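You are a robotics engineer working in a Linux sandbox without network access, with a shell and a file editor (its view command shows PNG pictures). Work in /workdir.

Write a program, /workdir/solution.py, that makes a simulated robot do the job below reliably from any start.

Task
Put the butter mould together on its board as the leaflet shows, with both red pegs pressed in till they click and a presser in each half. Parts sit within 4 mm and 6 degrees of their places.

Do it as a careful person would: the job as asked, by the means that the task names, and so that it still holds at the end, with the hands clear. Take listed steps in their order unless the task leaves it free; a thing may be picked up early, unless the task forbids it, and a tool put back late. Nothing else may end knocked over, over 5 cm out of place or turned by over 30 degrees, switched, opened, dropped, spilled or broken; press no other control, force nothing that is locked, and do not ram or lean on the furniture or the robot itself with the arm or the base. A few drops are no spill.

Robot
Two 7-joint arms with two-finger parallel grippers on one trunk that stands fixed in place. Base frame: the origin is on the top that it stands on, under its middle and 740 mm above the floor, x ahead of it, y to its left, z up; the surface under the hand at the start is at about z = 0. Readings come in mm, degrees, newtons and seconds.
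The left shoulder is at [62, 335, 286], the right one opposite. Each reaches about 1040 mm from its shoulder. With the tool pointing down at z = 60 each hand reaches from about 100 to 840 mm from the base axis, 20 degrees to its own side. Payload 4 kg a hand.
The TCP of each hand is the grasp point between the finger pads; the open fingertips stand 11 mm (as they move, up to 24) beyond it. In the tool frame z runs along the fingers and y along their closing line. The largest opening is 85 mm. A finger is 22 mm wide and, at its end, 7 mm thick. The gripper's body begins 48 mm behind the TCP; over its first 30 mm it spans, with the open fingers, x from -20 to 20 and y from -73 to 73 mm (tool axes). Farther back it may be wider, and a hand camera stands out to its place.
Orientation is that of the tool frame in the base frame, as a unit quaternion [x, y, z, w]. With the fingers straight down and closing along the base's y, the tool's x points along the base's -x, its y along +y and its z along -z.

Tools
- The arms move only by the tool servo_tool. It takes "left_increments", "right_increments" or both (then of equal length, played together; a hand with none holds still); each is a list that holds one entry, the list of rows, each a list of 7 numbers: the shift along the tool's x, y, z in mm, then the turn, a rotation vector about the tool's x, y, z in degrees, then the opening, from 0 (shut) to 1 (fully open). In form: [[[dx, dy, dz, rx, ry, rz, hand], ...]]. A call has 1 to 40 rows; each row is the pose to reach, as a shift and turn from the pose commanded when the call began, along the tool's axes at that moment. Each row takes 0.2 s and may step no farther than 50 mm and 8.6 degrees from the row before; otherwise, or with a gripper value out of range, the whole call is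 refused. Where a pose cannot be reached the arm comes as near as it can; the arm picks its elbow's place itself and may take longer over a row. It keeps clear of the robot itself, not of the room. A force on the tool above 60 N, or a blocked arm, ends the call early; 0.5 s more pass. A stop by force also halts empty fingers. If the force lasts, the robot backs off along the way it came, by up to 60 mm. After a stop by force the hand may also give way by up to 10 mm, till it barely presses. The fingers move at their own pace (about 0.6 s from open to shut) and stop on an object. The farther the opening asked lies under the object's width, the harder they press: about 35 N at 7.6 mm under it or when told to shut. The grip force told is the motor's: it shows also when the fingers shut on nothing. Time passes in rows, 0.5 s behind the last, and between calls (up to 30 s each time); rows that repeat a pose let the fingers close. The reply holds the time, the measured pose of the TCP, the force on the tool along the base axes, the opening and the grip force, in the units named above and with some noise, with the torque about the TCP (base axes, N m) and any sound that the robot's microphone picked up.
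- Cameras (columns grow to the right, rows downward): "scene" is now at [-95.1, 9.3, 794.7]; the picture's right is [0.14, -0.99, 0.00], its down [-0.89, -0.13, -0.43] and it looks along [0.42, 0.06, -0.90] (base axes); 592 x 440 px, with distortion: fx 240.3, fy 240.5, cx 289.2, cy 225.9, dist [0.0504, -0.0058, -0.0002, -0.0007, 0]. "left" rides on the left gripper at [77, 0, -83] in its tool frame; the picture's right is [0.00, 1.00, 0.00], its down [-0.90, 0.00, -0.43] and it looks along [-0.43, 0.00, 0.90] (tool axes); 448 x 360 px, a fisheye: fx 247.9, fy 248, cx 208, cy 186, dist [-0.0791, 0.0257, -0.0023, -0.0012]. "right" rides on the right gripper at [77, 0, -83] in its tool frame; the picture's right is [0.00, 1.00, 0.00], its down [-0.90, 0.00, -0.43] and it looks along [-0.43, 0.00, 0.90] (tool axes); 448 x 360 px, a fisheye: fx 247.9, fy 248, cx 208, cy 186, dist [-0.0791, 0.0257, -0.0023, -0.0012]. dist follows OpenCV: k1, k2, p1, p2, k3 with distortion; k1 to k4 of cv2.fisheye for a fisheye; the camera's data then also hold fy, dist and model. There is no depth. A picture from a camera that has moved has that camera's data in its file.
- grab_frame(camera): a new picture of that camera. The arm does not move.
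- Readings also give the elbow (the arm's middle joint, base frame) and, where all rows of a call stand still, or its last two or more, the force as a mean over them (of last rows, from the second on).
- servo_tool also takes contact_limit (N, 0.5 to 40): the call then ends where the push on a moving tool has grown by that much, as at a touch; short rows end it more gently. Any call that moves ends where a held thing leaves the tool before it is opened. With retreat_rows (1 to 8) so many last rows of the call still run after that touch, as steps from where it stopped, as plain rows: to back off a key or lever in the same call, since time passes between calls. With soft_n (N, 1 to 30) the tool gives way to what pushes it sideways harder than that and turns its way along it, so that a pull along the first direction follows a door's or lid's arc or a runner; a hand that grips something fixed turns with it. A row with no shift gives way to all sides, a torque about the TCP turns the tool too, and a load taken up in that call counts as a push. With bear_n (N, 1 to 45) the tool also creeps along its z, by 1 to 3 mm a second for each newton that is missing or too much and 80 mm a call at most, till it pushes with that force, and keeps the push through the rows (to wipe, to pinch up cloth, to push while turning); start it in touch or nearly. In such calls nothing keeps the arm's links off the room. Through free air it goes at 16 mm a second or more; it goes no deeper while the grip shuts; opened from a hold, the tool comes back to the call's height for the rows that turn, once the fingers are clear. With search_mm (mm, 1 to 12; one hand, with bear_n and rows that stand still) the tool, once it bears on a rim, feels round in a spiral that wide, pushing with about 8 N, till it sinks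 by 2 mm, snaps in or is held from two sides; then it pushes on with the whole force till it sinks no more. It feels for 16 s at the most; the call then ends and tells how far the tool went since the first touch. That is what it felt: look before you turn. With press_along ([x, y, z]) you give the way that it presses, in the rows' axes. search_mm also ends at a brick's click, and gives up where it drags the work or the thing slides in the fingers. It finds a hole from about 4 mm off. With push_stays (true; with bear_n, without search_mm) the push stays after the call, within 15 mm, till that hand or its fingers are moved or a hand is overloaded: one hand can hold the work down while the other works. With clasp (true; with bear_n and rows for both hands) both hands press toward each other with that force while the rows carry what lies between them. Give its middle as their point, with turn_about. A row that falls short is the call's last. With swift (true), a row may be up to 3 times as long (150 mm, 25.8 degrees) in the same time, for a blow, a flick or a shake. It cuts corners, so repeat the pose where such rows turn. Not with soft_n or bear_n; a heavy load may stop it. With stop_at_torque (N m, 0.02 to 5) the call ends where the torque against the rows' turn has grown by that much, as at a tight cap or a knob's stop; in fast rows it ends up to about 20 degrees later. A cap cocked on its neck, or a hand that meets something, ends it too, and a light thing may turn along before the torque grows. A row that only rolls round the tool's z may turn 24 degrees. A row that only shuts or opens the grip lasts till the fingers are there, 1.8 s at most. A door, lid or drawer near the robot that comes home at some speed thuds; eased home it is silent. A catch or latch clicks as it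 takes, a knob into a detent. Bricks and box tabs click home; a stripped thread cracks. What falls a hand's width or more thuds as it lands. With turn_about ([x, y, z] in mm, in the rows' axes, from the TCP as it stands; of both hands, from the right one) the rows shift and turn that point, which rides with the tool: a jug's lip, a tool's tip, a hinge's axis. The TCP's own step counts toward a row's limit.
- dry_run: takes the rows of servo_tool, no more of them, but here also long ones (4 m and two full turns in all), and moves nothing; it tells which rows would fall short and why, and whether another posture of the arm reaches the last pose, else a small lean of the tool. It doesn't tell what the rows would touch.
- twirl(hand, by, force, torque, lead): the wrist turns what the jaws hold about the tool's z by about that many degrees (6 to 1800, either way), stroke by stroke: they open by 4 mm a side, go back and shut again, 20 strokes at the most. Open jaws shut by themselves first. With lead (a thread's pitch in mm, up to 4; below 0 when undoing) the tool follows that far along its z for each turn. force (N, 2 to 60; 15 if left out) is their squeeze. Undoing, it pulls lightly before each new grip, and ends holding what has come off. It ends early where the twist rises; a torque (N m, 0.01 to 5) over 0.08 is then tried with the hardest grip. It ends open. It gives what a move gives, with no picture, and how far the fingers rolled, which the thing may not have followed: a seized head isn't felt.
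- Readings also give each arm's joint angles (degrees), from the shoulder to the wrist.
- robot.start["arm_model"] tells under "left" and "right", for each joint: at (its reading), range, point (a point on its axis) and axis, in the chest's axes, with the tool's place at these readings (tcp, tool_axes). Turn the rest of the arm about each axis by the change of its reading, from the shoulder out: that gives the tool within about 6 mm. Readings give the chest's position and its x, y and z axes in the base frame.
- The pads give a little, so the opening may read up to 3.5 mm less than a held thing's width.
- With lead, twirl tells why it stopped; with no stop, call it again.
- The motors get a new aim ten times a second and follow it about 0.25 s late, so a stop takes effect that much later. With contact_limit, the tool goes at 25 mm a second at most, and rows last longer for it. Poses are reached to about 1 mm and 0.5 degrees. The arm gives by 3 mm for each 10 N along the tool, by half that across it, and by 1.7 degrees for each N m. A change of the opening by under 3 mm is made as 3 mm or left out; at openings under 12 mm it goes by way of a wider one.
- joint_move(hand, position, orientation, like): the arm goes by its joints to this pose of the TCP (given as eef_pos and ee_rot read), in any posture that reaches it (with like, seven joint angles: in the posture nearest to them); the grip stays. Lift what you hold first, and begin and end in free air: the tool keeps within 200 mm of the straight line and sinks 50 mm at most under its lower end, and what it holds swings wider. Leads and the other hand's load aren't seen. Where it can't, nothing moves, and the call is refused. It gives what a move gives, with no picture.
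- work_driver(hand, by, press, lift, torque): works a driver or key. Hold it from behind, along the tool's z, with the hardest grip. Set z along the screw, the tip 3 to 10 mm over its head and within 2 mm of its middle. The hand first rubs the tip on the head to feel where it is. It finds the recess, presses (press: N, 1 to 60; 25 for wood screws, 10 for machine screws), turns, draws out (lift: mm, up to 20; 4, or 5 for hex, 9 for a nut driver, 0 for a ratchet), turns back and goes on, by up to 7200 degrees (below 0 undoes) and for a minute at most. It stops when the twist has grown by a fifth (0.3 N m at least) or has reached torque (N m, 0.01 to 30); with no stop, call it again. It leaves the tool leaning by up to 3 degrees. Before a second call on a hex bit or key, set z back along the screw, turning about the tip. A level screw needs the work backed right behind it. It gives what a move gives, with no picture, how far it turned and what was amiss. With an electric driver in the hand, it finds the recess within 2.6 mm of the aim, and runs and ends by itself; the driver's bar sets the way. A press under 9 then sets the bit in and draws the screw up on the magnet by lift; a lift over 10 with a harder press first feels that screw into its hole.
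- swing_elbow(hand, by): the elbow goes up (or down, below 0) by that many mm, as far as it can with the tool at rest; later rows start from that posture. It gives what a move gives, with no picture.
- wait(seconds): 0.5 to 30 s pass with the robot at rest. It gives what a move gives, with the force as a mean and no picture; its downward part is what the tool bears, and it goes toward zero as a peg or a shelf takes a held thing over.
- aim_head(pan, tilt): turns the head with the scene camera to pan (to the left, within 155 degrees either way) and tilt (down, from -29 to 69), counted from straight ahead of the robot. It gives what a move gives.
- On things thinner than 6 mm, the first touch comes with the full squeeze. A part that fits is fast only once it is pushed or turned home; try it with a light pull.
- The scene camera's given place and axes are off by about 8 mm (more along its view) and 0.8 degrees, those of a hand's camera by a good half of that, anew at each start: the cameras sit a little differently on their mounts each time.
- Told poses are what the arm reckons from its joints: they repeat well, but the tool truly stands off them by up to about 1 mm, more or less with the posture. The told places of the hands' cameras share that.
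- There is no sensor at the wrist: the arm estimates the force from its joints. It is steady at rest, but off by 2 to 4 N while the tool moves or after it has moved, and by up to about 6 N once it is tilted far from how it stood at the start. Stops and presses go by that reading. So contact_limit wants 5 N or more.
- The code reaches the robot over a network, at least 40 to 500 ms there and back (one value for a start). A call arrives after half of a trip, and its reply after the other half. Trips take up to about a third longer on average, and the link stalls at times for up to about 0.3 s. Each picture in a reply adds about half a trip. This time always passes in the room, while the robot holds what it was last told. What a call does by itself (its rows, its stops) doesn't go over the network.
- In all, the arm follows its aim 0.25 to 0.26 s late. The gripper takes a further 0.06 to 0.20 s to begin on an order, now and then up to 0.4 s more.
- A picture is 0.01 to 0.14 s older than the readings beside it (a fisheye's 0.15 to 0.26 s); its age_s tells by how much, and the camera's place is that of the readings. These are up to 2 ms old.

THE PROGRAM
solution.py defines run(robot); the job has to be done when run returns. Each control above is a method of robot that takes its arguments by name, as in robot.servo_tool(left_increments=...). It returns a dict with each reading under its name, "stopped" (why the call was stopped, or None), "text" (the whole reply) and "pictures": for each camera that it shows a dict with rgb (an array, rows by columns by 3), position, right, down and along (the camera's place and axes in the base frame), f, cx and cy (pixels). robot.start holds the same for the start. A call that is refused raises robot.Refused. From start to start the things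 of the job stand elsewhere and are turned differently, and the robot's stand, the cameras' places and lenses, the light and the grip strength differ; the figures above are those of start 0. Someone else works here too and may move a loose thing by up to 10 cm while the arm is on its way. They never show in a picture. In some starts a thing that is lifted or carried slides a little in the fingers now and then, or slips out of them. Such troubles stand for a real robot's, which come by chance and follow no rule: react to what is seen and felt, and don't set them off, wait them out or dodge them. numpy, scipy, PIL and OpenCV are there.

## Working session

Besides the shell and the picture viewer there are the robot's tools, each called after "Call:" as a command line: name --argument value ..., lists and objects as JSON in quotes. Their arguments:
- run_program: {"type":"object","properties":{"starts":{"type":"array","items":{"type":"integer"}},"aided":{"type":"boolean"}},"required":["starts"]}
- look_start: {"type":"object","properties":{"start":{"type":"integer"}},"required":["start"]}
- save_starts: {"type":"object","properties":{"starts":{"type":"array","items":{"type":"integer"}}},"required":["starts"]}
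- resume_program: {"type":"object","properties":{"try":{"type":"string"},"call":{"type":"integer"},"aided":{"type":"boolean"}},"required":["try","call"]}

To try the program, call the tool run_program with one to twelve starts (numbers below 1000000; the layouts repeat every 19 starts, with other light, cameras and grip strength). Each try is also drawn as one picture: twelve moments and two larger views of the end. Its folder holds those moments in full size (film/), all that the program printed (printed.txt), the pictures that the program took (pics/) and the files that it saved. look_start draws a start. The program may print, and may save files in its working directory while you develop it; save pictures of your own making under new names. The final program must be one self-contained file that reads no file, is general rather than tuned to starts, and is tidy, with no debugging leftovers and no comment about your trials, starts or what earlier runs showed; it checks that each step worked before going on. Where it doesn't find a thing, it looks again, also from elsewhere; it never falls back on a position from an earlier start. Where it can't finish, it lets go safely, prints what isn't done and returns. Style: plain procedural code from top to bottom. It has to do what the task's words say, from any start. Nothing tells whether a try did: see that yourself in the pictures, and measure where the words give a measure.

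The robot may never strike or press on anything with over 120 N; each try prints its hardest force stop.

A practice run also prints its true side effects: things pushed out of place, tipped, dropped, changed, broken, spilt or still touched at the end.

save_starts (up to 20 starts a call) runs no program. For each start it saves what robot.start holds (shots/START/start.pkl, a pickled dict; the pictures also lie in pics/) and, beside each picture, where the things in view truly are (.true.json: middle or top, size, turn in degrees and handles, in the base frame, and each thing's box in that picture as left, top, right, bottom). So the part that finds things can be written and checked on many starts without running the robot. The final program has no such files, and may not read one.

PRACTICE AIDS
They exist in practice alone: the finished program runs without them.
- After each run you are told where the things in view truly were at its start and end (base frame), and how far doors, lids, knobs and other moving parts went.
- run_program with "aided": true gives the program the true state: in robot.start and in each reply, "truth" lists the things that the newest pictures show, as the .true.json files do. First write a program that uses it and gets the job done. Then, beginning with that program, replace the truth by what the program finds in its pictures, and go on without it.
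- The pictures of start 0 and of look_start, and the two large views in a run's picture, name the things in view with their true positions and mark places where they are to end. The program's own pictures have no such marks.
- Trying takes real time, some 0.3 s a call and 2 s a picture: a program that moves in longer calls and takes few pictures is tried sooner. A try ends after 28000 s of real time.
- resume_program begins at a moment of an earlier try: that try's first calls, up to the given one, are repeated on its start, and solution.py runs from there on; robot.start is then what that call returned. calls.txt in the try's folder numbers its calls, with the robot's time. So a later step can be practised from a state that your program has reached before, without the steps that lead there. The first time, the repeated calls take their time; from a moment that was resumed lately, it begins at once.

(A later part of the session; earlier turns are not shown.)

View /workdir/dev/ov0.png

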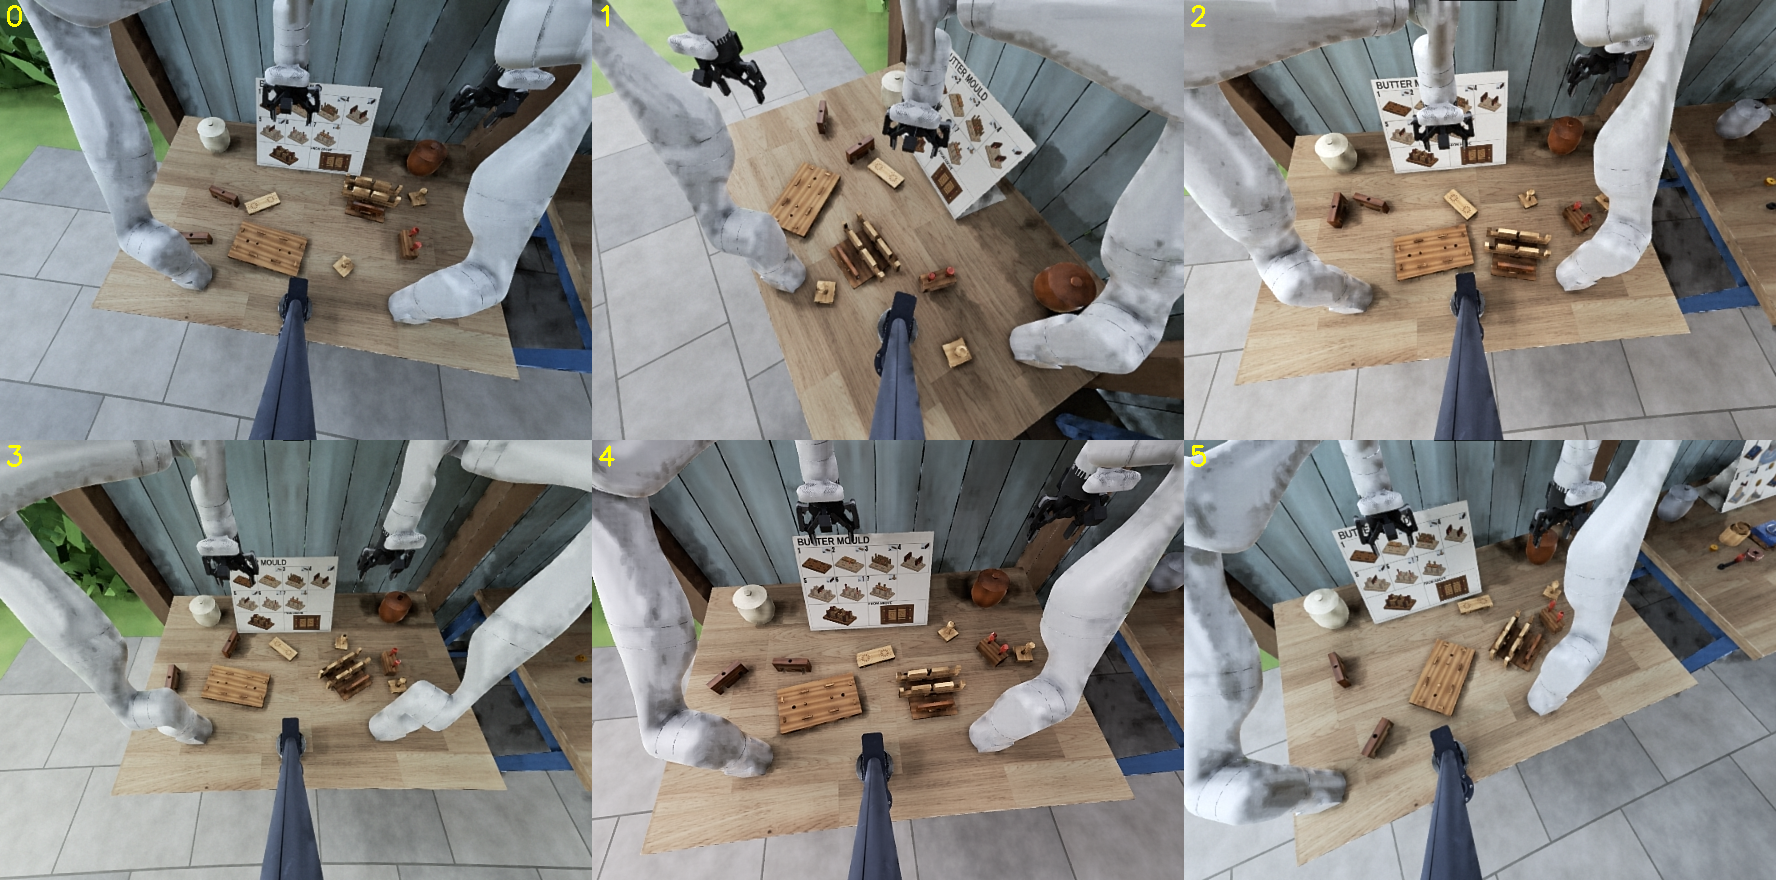

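View /workdir/dev/ov1.png

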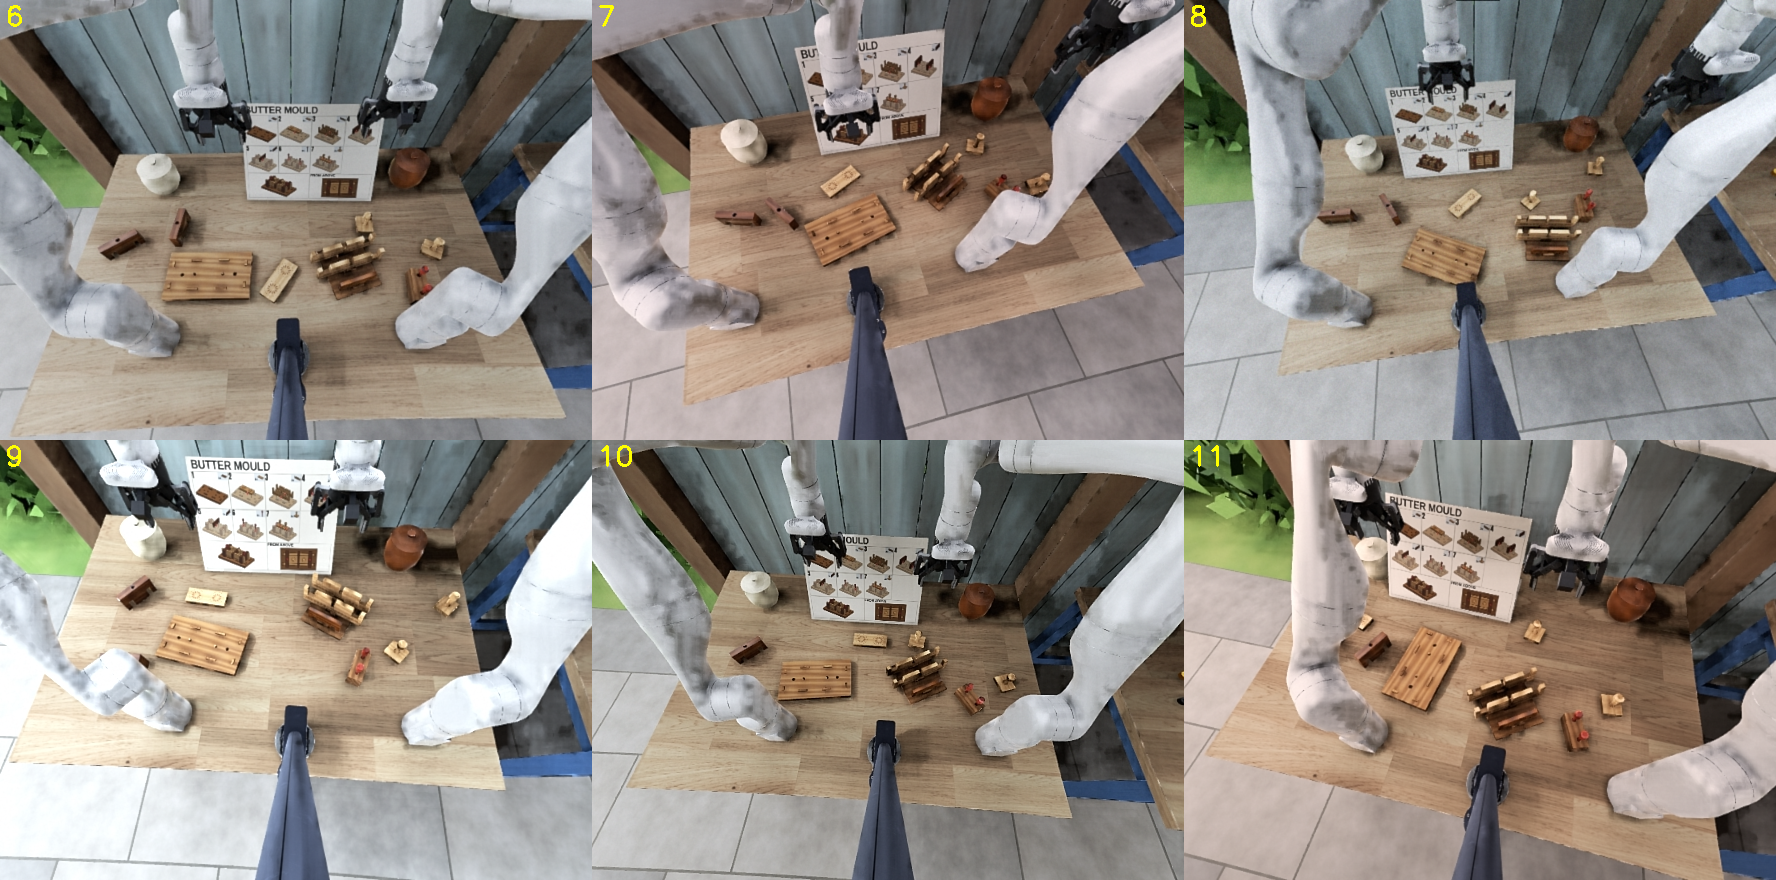

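View /workdir/dev/ov2.png

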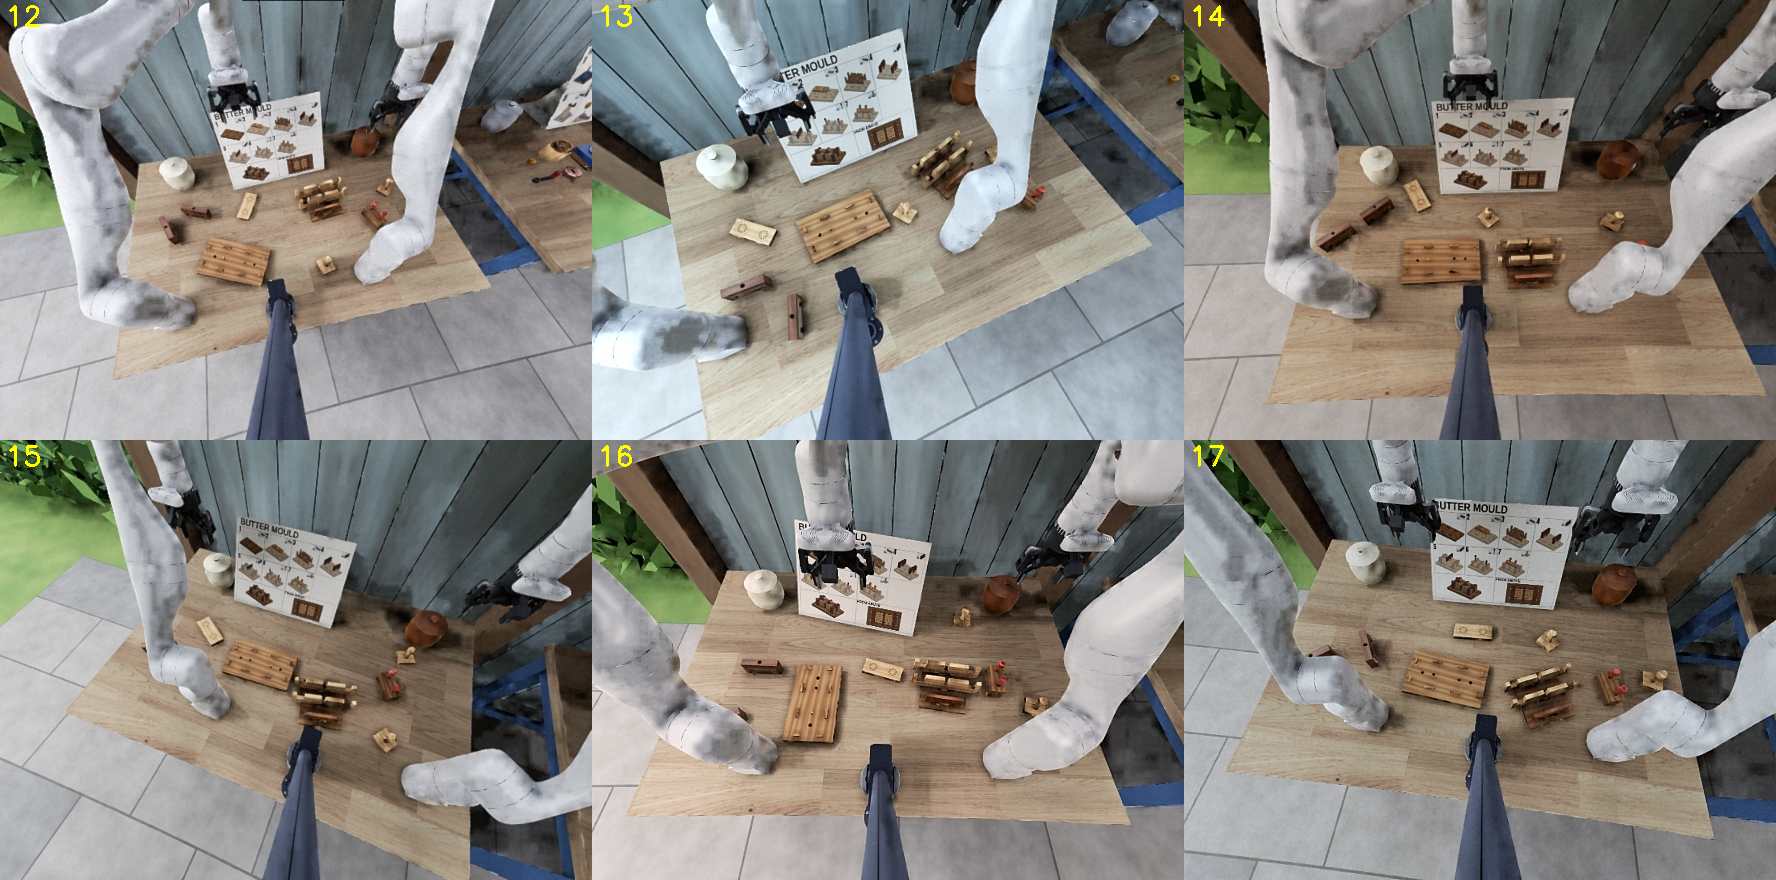

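```bash
cd /workdir; cat > dev/base.py <<'E'
import numpy as np, cv2, pickle, time
from scipy.spatial.transform import Rotation as Rot
S={}
def upd(r):
    S['r']=r; return r
def pose(h):
    r=S['r']; return np.array(r[h+'_eef_pos'],float), Rot.from_quat(r[h+'_ee_rot']).as_matrix()
def down(yaw,tilt=0):
    R=np.diag([-1.,1,-1])
    return Rot.from_euler('z',yaw,degrees=True).as_matrix()@Rot.from_euler('y',-tilt,degrees=True).as_matrix()@R
def rows_to(h,p,R,g,step=45,astep=8,extra=1):
    p0,R0=pose(h)
    d=R0.T@(np.array(p,float)-p0); w=Rot.from_matrix(R0.T@R).as_rotvec(degrees=True)
    n=int(max(1,np.ceil(np.linalg.norm(d)/step),np.ceil(np.linalg.norm(w)/astep)))
    rows=[[*(d*k/n),*(w*k/n),g] for k in range(1,n+1)]
    return [list(map(float,r)) for r in rows+[rows[-1]]*extra]
def move(robot,h,p,R,g=1.0,step=45,astep=8,extra=1,**kw):
    rows=rows_to(h,p,R,g,step,astep,extra)
    r=upd(robot.servo_tool(**{h+'_increments':[rows]},**kw))
    p1,R1=pose(h)
    print(h,'->',np.round(p),'err',np.round(p1-p,1),round(np.degrees(Rot.from_matrix(R1.T@R).magnitude()),1),r['stopped'],'pics',list(r['pictures']),'q',r[h+'_joint angles'],'t',r['time_s'])
    return r
LOG=[]
def snap(robot,h,name=''):
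    r=robot.grab_frame(camera=h)
    LOG.append((name,h,r))
    pickle.dump(LOG,open('log.pkl','wb'))
    return r
E
cat dev/base.py > solution.py; cat >> solution.py <<'E'
def run(robot):
    upd(robot.start)
    CAM=np.array([77,0,-83.])
    def view(h,target,dist,yaw,tilt,name):
        R=down(yaw,tilt); al=R@np.array([-0.43,0,0.9]); 
        p=np.array(target)-al*dist-R@CAM
        r=move(robot,h,p,R,1.0,extra=3)
        r=snap(robot,h,name)
        return r
    r=view('left',(625,24,140),300,0,30,'leaf')
    print(r['text']); print(list(r.keys()))
    print(robot.dry_run(left_increments=[[[0,0,-600,0,0,0,1]]]))
    for z,x in ((200,670),(130,625),(60,580)):
        for y in (150,65,-20,-105):
            view('left',(x,y,z),170,0,30,'leaf')
E
```

```text
(no output)
```

Call:
run_program --starts '[0]' --aided true

```text
start 0: the program ran to its end; ended at 25 s after 27 calls; force stops 0; side effects: none; picture: runs/003_start0/film.png
truly, at the start (base frame, mm): mould board middle [184.0, 118.0, 14.0], turned 82.0 degrees; carved plate middle [357.0, 173.0, 8.0], turned 123.0 degrees; long side board middle [429.0, -217.0, 36.0], turned -98.0 degrees; thick end board middle [354.0, 314.0, 28.0], turned -107.0 degrees; butter presser middle [158.0, -141.0, 34.0], turned 140.0 degrees; long side board middle [481.0, -224.0, 36.0], turned -98.0 degrees; thick end board middle [175.0, 372.0, 28.0], turned 98.0 degrees; butter presser middle [460.0, -399.0, 34.0], turned 17.0 degrees; thin divider middle [378.0, -209.0, 28.0], turned -98.0 degrees; locking peg middle [235.0, -348.0, 50.0], turned -87.0 degrees; locking peg middle [285.0, -345.0, 50.0], turned -87.0 degrees; cream crock middle [620.0, -420.0, 59.0], turned -90.0 degrees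; leaflet middle [637.0, 24.0, 133.0], turned -89.0 degrees; draining rack middle [429.0, -217.0, 10.0], turned -98.0 degrees; peg block middle [260.0, -347.0, 23.0], turned -87.0 degrees
truly, at the end (base frame, mm): mould board middle [184.0, 118.0, 14.0], turned 82.0 degrees; carved plate middle [357.0, 173.0, 8.0], turned 123.0 degrees; long side board middle [429.0, -217.0, 36.0], turned -98.0 degrees; thick end board middle [354.0, 314.0, 28.0], turned -107.0 degrees; butter presser middle [158.0, -141.0, 34.0], turned 140.0 degrees; long side board middle [481.0, -224.0, 36.0], turned -98.0 degrees; thick end board middle [175.0, 372.0, 28.0], turned 98.0 degrees; butter presser middle [460.0, -399.0, 34.0], turned 17.0 degrees; thin divider middle [378.0, -209.0, 28.0], turned -98.0 degrees; locking peg middle [235.0, -348.0, 50.0], turned -87.0 degrees; locking peg middle [285.0, -345.0, 50.0], turned -87.0 degrees; leaflet middle [637.0, 24.0, 133.0], turned -89.0 degrees; draining rack middle [429.0, -217.0, 10.0], turned -98.0 degrees; cream crock middle [620.0, -420.0, 59.0], turned -90.0 degrees; peg block middle [260.0, -347.0, 23.0], turned -87.0 degrees
r', 'centre': [460.0, -399.0, 34.0], 'size': [57.0, 50.0, 68.0], 'yaw': 17.0, 'tilt': 0, 'foot_top_z': [0.0, 68.0]}, {'name': 'thin divider', 'centre': [378.0, -209.0, 28.0], 'size': [108.0, 10.0, 41.0], 'yaw': -98.0, 'tilt': 0, 'foot_top_z': [8.0, 49.0]}, {'name': 'locking peg', 'centre': [235.0, -348.0, 50.0], 'size': [18.0, 18.0, 88.0], 'yaw': -87.0, 'tilt': 0, 'foot_top_z': [6.0, 94.0]}, {'name': 'locking peg', 'centre': [285.0, -345.0, 50.0], 'size': [18.0, 18.0, 88.0], 'yaw': -87.0, 'tilt': 0, 'foot_top_z': [6.0, 94.0]}, {'name': 'leaflet', 'centre': [637.0, 24.0, 133.0], 'size': [420.0, 193.0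, 265.0], 'yaw': -89.0, 'tilt': 0, 'foot_top_z': [0.0, 265.0]}, {'name': 'cream crock', 'centre': [620.0, -420.0, 59.0], 'size': [116.0, 116.0, 118.0], 'yaw': -90.0, 'tilt': 0, 'foot_top_z': [0.0, 118.0]}, {'name': 'draining rack', 'centre': [429.0, -217.0, 10.0], 'size': [140.0, 156.0, 20.0], 'yaw': -98.0, 'tilt': 0, 'foot_top_z': [0.0, 20.0]}, {'name': 'peg block', 'centre': [260.0, -347.0, 23.0], 'size': [40.0, 90.0, 46.0], 'yaw': -87.0, 'tilt': 0, 'foot_top_z': [0.0, 46.0]}], 'pictures': {}}
left -> [638. 150. 263.] err [-0.2  0.2  0.6] 0.1 None pics [] q [14.1, 25.7, -13.0, 90.5, 28.2, 39.8, 137.5] t 4.6
left -> [638.  65. 263.] err [ 0.  -0.5 -0.5] 0.4 None pics [] q [24.5, 30.7, -12.1, 82.2, 31.6, 46.1, 128.9] t 6.3
left -> [638. -20. 263.] err [-0.2  0.5  0.7] 0.3 None pics [] q [34.3, 36.8, -9.6, 70.8, 31.7, 53.2, 124.1] t 8.0
left -> [ 638. -105.  263.] err [-0.6 -0.3 -0.4] 0.3 None pics [] q [41.8, 45.5, -9.5, 54.5, 32.3, 62.5, 122.0] t 9.7
left -> [593. 150. 193.] err [ 1.9  0.2 -0.2] 0.4 None pics [] q [19.9, 26.0, -7.2, 104.9, 37.4, 26.2, 124.1] t 12.2
left -> [593.  65. 193.] err [ 0.4 -0.5 -0.4] 0.1 None pics [] q [30.2, 30.5, -6.9, 96.5, 38.4, 33.7, 115.9] t 14.0
left -> [593. -20. 193.] err [ 0.  -0.3  0.3] 0.1 None pics [] q [39.0, 36.4, -5.9, 85.3, 36.7, 41.5, 112.6] t 15.7
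left -> [ 593. -105.  193.] err [-0.3  0.7 -0.4] 0.1 None pics [] q [45.2, 43.9, -6.9, 70.7, 35.9, 50.6, 111.0] t 17.4
left -> [548. 150. 123.] err [0.  0.1 0.7] 0.2 None pics [] q [35.0, 29.2, 9.1, 117.4, 53.7, 11.7, 101.0] t 20.0
left -> [548.  65. 123.] err [-0.1 -0.4  0.1] 0.2 None pics [] q [42.4, 33.3, 5.7, 108.3, 47.5, 20.7, 99.3] t 21.7
left -> [548. -20. 123.] err [-0.3  0.5  0.7] 0.2 None pics [] q [47.0, 38.5, 1.2, 96.9, 43.6, 30.3, 98.2] t 23.4
left -> [ 548. -105.  123.] err [ 0.  -0.1  0. ] 0.1 None pics [] q [51.9, 45.3, -0.9, 82.2, 39.1, 40.0, 99.8] t 25.1
```

```bash
cd /workdir; ls runs/003_start0 runs/003_start0/pics; cut -c1-900 runs/003_start0/printed.txt | head -40; cat > dev/mont.py <<'E'
import sys,cv2,numpy as np
# mont.py out cols scale rot files...
out,cols,sc,rot=sys.argv[1],int(sys.argv[2]),float(sys.argv[3]),int(sys.argv[4])
ims=[]
for f in sys.argv[5:]:
    im=cv2.imread(f)
    if rot: im=im[::-1,::-1].copy()
    im=cv2.resize(im,None,fx=sc,fy=sc,interpolation=cv2.INTER_CUBIC if sc>=1 else cv2.INTER_AREA)
    cv2.putText(im,f.split('/')[-1][:-4],(3,14),0,0.5,(0,255,255),1)
    ims.append(im)
H=max(i.shape[0] for i in ims);W=max(i.shape[1] for i in ims)
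ims=[cv2.copyMakeBorder(i,0,H-i.shape[0],0,W-i.shape[1],0) for i in ims]
while len(ims)%cols: ims.append(np.zeros_like(ims[0]))
cv2.imwrite(out,np.vstack([np.hstack(ims[i:i+cols]) for i in range(0,len(ims),cols)]))
E
```

```text
runs/003_start0:
calls.txt
film
film.png
log.pkl
pics
printed.txt
solution.py

runs/003_start0/pics:
000_left.json
000_left.png
000_right.json
000_right.png
000_scene.json
000_scene.png
002_left.json
002_left.png
005_left.json
005_left.png
008_left.json
008_left.png
010_left.json
010_left.png
012_left.json
012_left.png
015_left.json
015_left.png
017_left.json
017_left.png
019_left.json
019_left.png
022_left.json
022_left.png
024_left.json
024_left.png
026_left.json
026_left.png
029_left.json
029_left.png
031_left.json
031_left.png
left -> [486.  24. 276.] err [ 0.4  0.1 -0.1] 0.2 None pics [] q [39.2, 18.4, -11.7, 98.7, 35.8, 48.3, 109.4] t 2.0
taken
['stopped', 'text', 'taken', 'truth', 'pictures']
{'stopped': None, 'text': 'left hand would fall short: row 1 (row 1: joint 6 at its end (1 is at the shoulder); short by 176.0 mm and 0.0 degrees; no clear posture reaches the last pose from here)', 'left hand would fall short': 'row 1 (row 1: joint 6 at its end (1 is at the shoulder); short by 176.0 mm and 0.0 degrees; no clear posture reaches the last pose from here)', 'truth': [{'name': 'mould board', 'centre': [184.0, 118.0, 14.0], 'size': [240.0, 140.0, 27.0], 'yaw': 82.0, 'tilt': 0, 'foot_top_z': [0.0, 27.0]}, {'name': 'carved plate', 'centre': [357.0, 173.0, 8.0], 'size': [125.0, 51.0, 15.0], 'yaw': 123.0, 'tilt': 0, 'foot_top_z': [0.0, 15.0]}, {'name': 'long side board', 'centre': [429.0, -217.0, 36.0], 'size': [200.0, 12.0, 56.0], 'yaw': -98.0, 'tilt': 0, 'foot_top_z': [8.0, 64.0]}, {'name': 'thick end board', 'centre': [354.0, 314.0, 28.0],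 'size': [108.0, 22.0, 56.0], 'yaw': -
left -> [638. 150. 263.] err [-0.2  0.2  0.6] 0.1 None pics [] q [14.1, 25.7, -13.0, 90.5, 28.2, 39.8, 137.5] t 4.6
left -> [638.  65. 263.] err [ 0.  -0.5 -0.5] 0.4 None pics [] q [24.5, 30.7, -12.1, 82.2, 31.6, 46.1, 128.9] t 6.3
left -> [638. -20. 263.] err [-0.2  0.5  0.7] 0.3 None pics [] q [34.3, 36.8, -9.6, 70.8, 31.7, 53.2, 124.1] t 8.0
left -> [ 638. -105.  263.] err [-0.6 -0.3 -0.4] 0.3 None pics [] q [41.8, 45.5, -9.5, 54.5, 32.3, 62.5, 122.0] t 9.7
left -> [593. 150. 193.] err [ 1.9  0.2 -0.2] 0.4 None pics [] q [19.9, 26.0, -7.2, 104.9, 37.4, 26.2, 124.1] t 12.2
left -> [593.  65. 193.] err [ 0.4 -0.5 -0.4] 0.1 None pics [] q [30.2, 30.5, -6.9, 96.5, 38.4, 33.7, 115.9] t 14.0
left -> [593. -20. 193.] err [ 0.  -0.3  0.3] 0.1 None pics [] q [39.0, 36.4, -5.9, 85.3, 36.7, 41.5, 112.6] t 15.7
left -> [ 593. -105.  193.] err [-0.3  0.7 -0.4] 0.1 None pics [] q [45.2, 43.9, -6.9, 70.7, 35.9, 50.6, 111.0] t 17.4
left -> [548. 150. 123.] err [0.  0.1 0.7] 0.2 None pics [] q [35.0, 29.2, 9.1, 117.4, 53.7, 11.7, 101.0] t 20.0
left -> [548.  65. 123.] err [-0.1 -0.4  0.1] 0.2 None pics [] q [42.4, 33.3, 5.7, 108.3, 47.5, 20.7, 99.3] t 21.7
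left -> [548. -20. 123.] err [-0.3  0.5  0.7] 0.2 None pics [] q [47.0, 38.5, 1.2, 96.9, 43.6, 30.3, 98.2] t 23.4
left -> [ 548. -105.  123.] err [ 0.  -0.1  0. ] 0.1 None pics [] q [51.9, 45.3, -0.9, 82.2, 39.1, 40.0, 99.8] t 25.1
```

```bash
cd /workdir; P=runs/003_start0/pics; python3 dev/mont.py dev/m.png 2 2 1 $P/002_left.png $P/005_left.png $P/008_left.png $P/010_left.png;  python3 dev/mont.py dev/m2.png 2 2 1 $P/015_left.png $P/017_left.png $P/024_left.png $P/029_left.png; cat $P/002_left.json; cat runs/003_start0/calls.txt | head -8;  python3 -c "
import pickle
l=pickle.load(open('runs/003_start0/log.pkl','rb'))
r=l[0][2]; print({k:v for k,v in r.items() if k not in('truth','pictures')}); print({k:v for k,v in r['pictures']['left'].items() if k!='rgb'})"
```

```text
{"position": [379.1, 25.1, 309.3], "right": [-0.0021, 1.0, -0.005], "down": [0.5671, 0.0053, 0.8237], "along": [0.8237, -0.0011, -0.5671], "f": 247.9, "cx": 208.0, "cy": 186.0, "fy": 248.0, "dist": [-0.0791, 0.0257, -0.0023, -0.0012], "model": "fisheye", "age_s": 0.228}1 2.0 s servo_tool
2 2.0 s grab_frame
3 2.4 s dry_run
4 4.6 s servo_tool
5 4.7 s grab_frame
6 6.3 s servo_tool
7 6.4 s grab_frame
8 8.0 s servo_tool
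{'stopped': None, 'text': 'taken', 'taken': ''}
{'position': array([379.1,  25.1, 309.3]), 'right': array([-0.0021,  1.    , -0.005 ]), 'down': array([0.5671, 0.0053, 0.8237]), 'along': array([ 0.8237, -0.0011, -0.5671]), 'f': 247.9, 'cx': 208.0, 'cy': 186.0, 'fy': 248.0, 'dist': array([-0.0791,  0.0257, -0.0023, -0.0012]), 'model': 'fisheye', 'age_s': 0.228}
```

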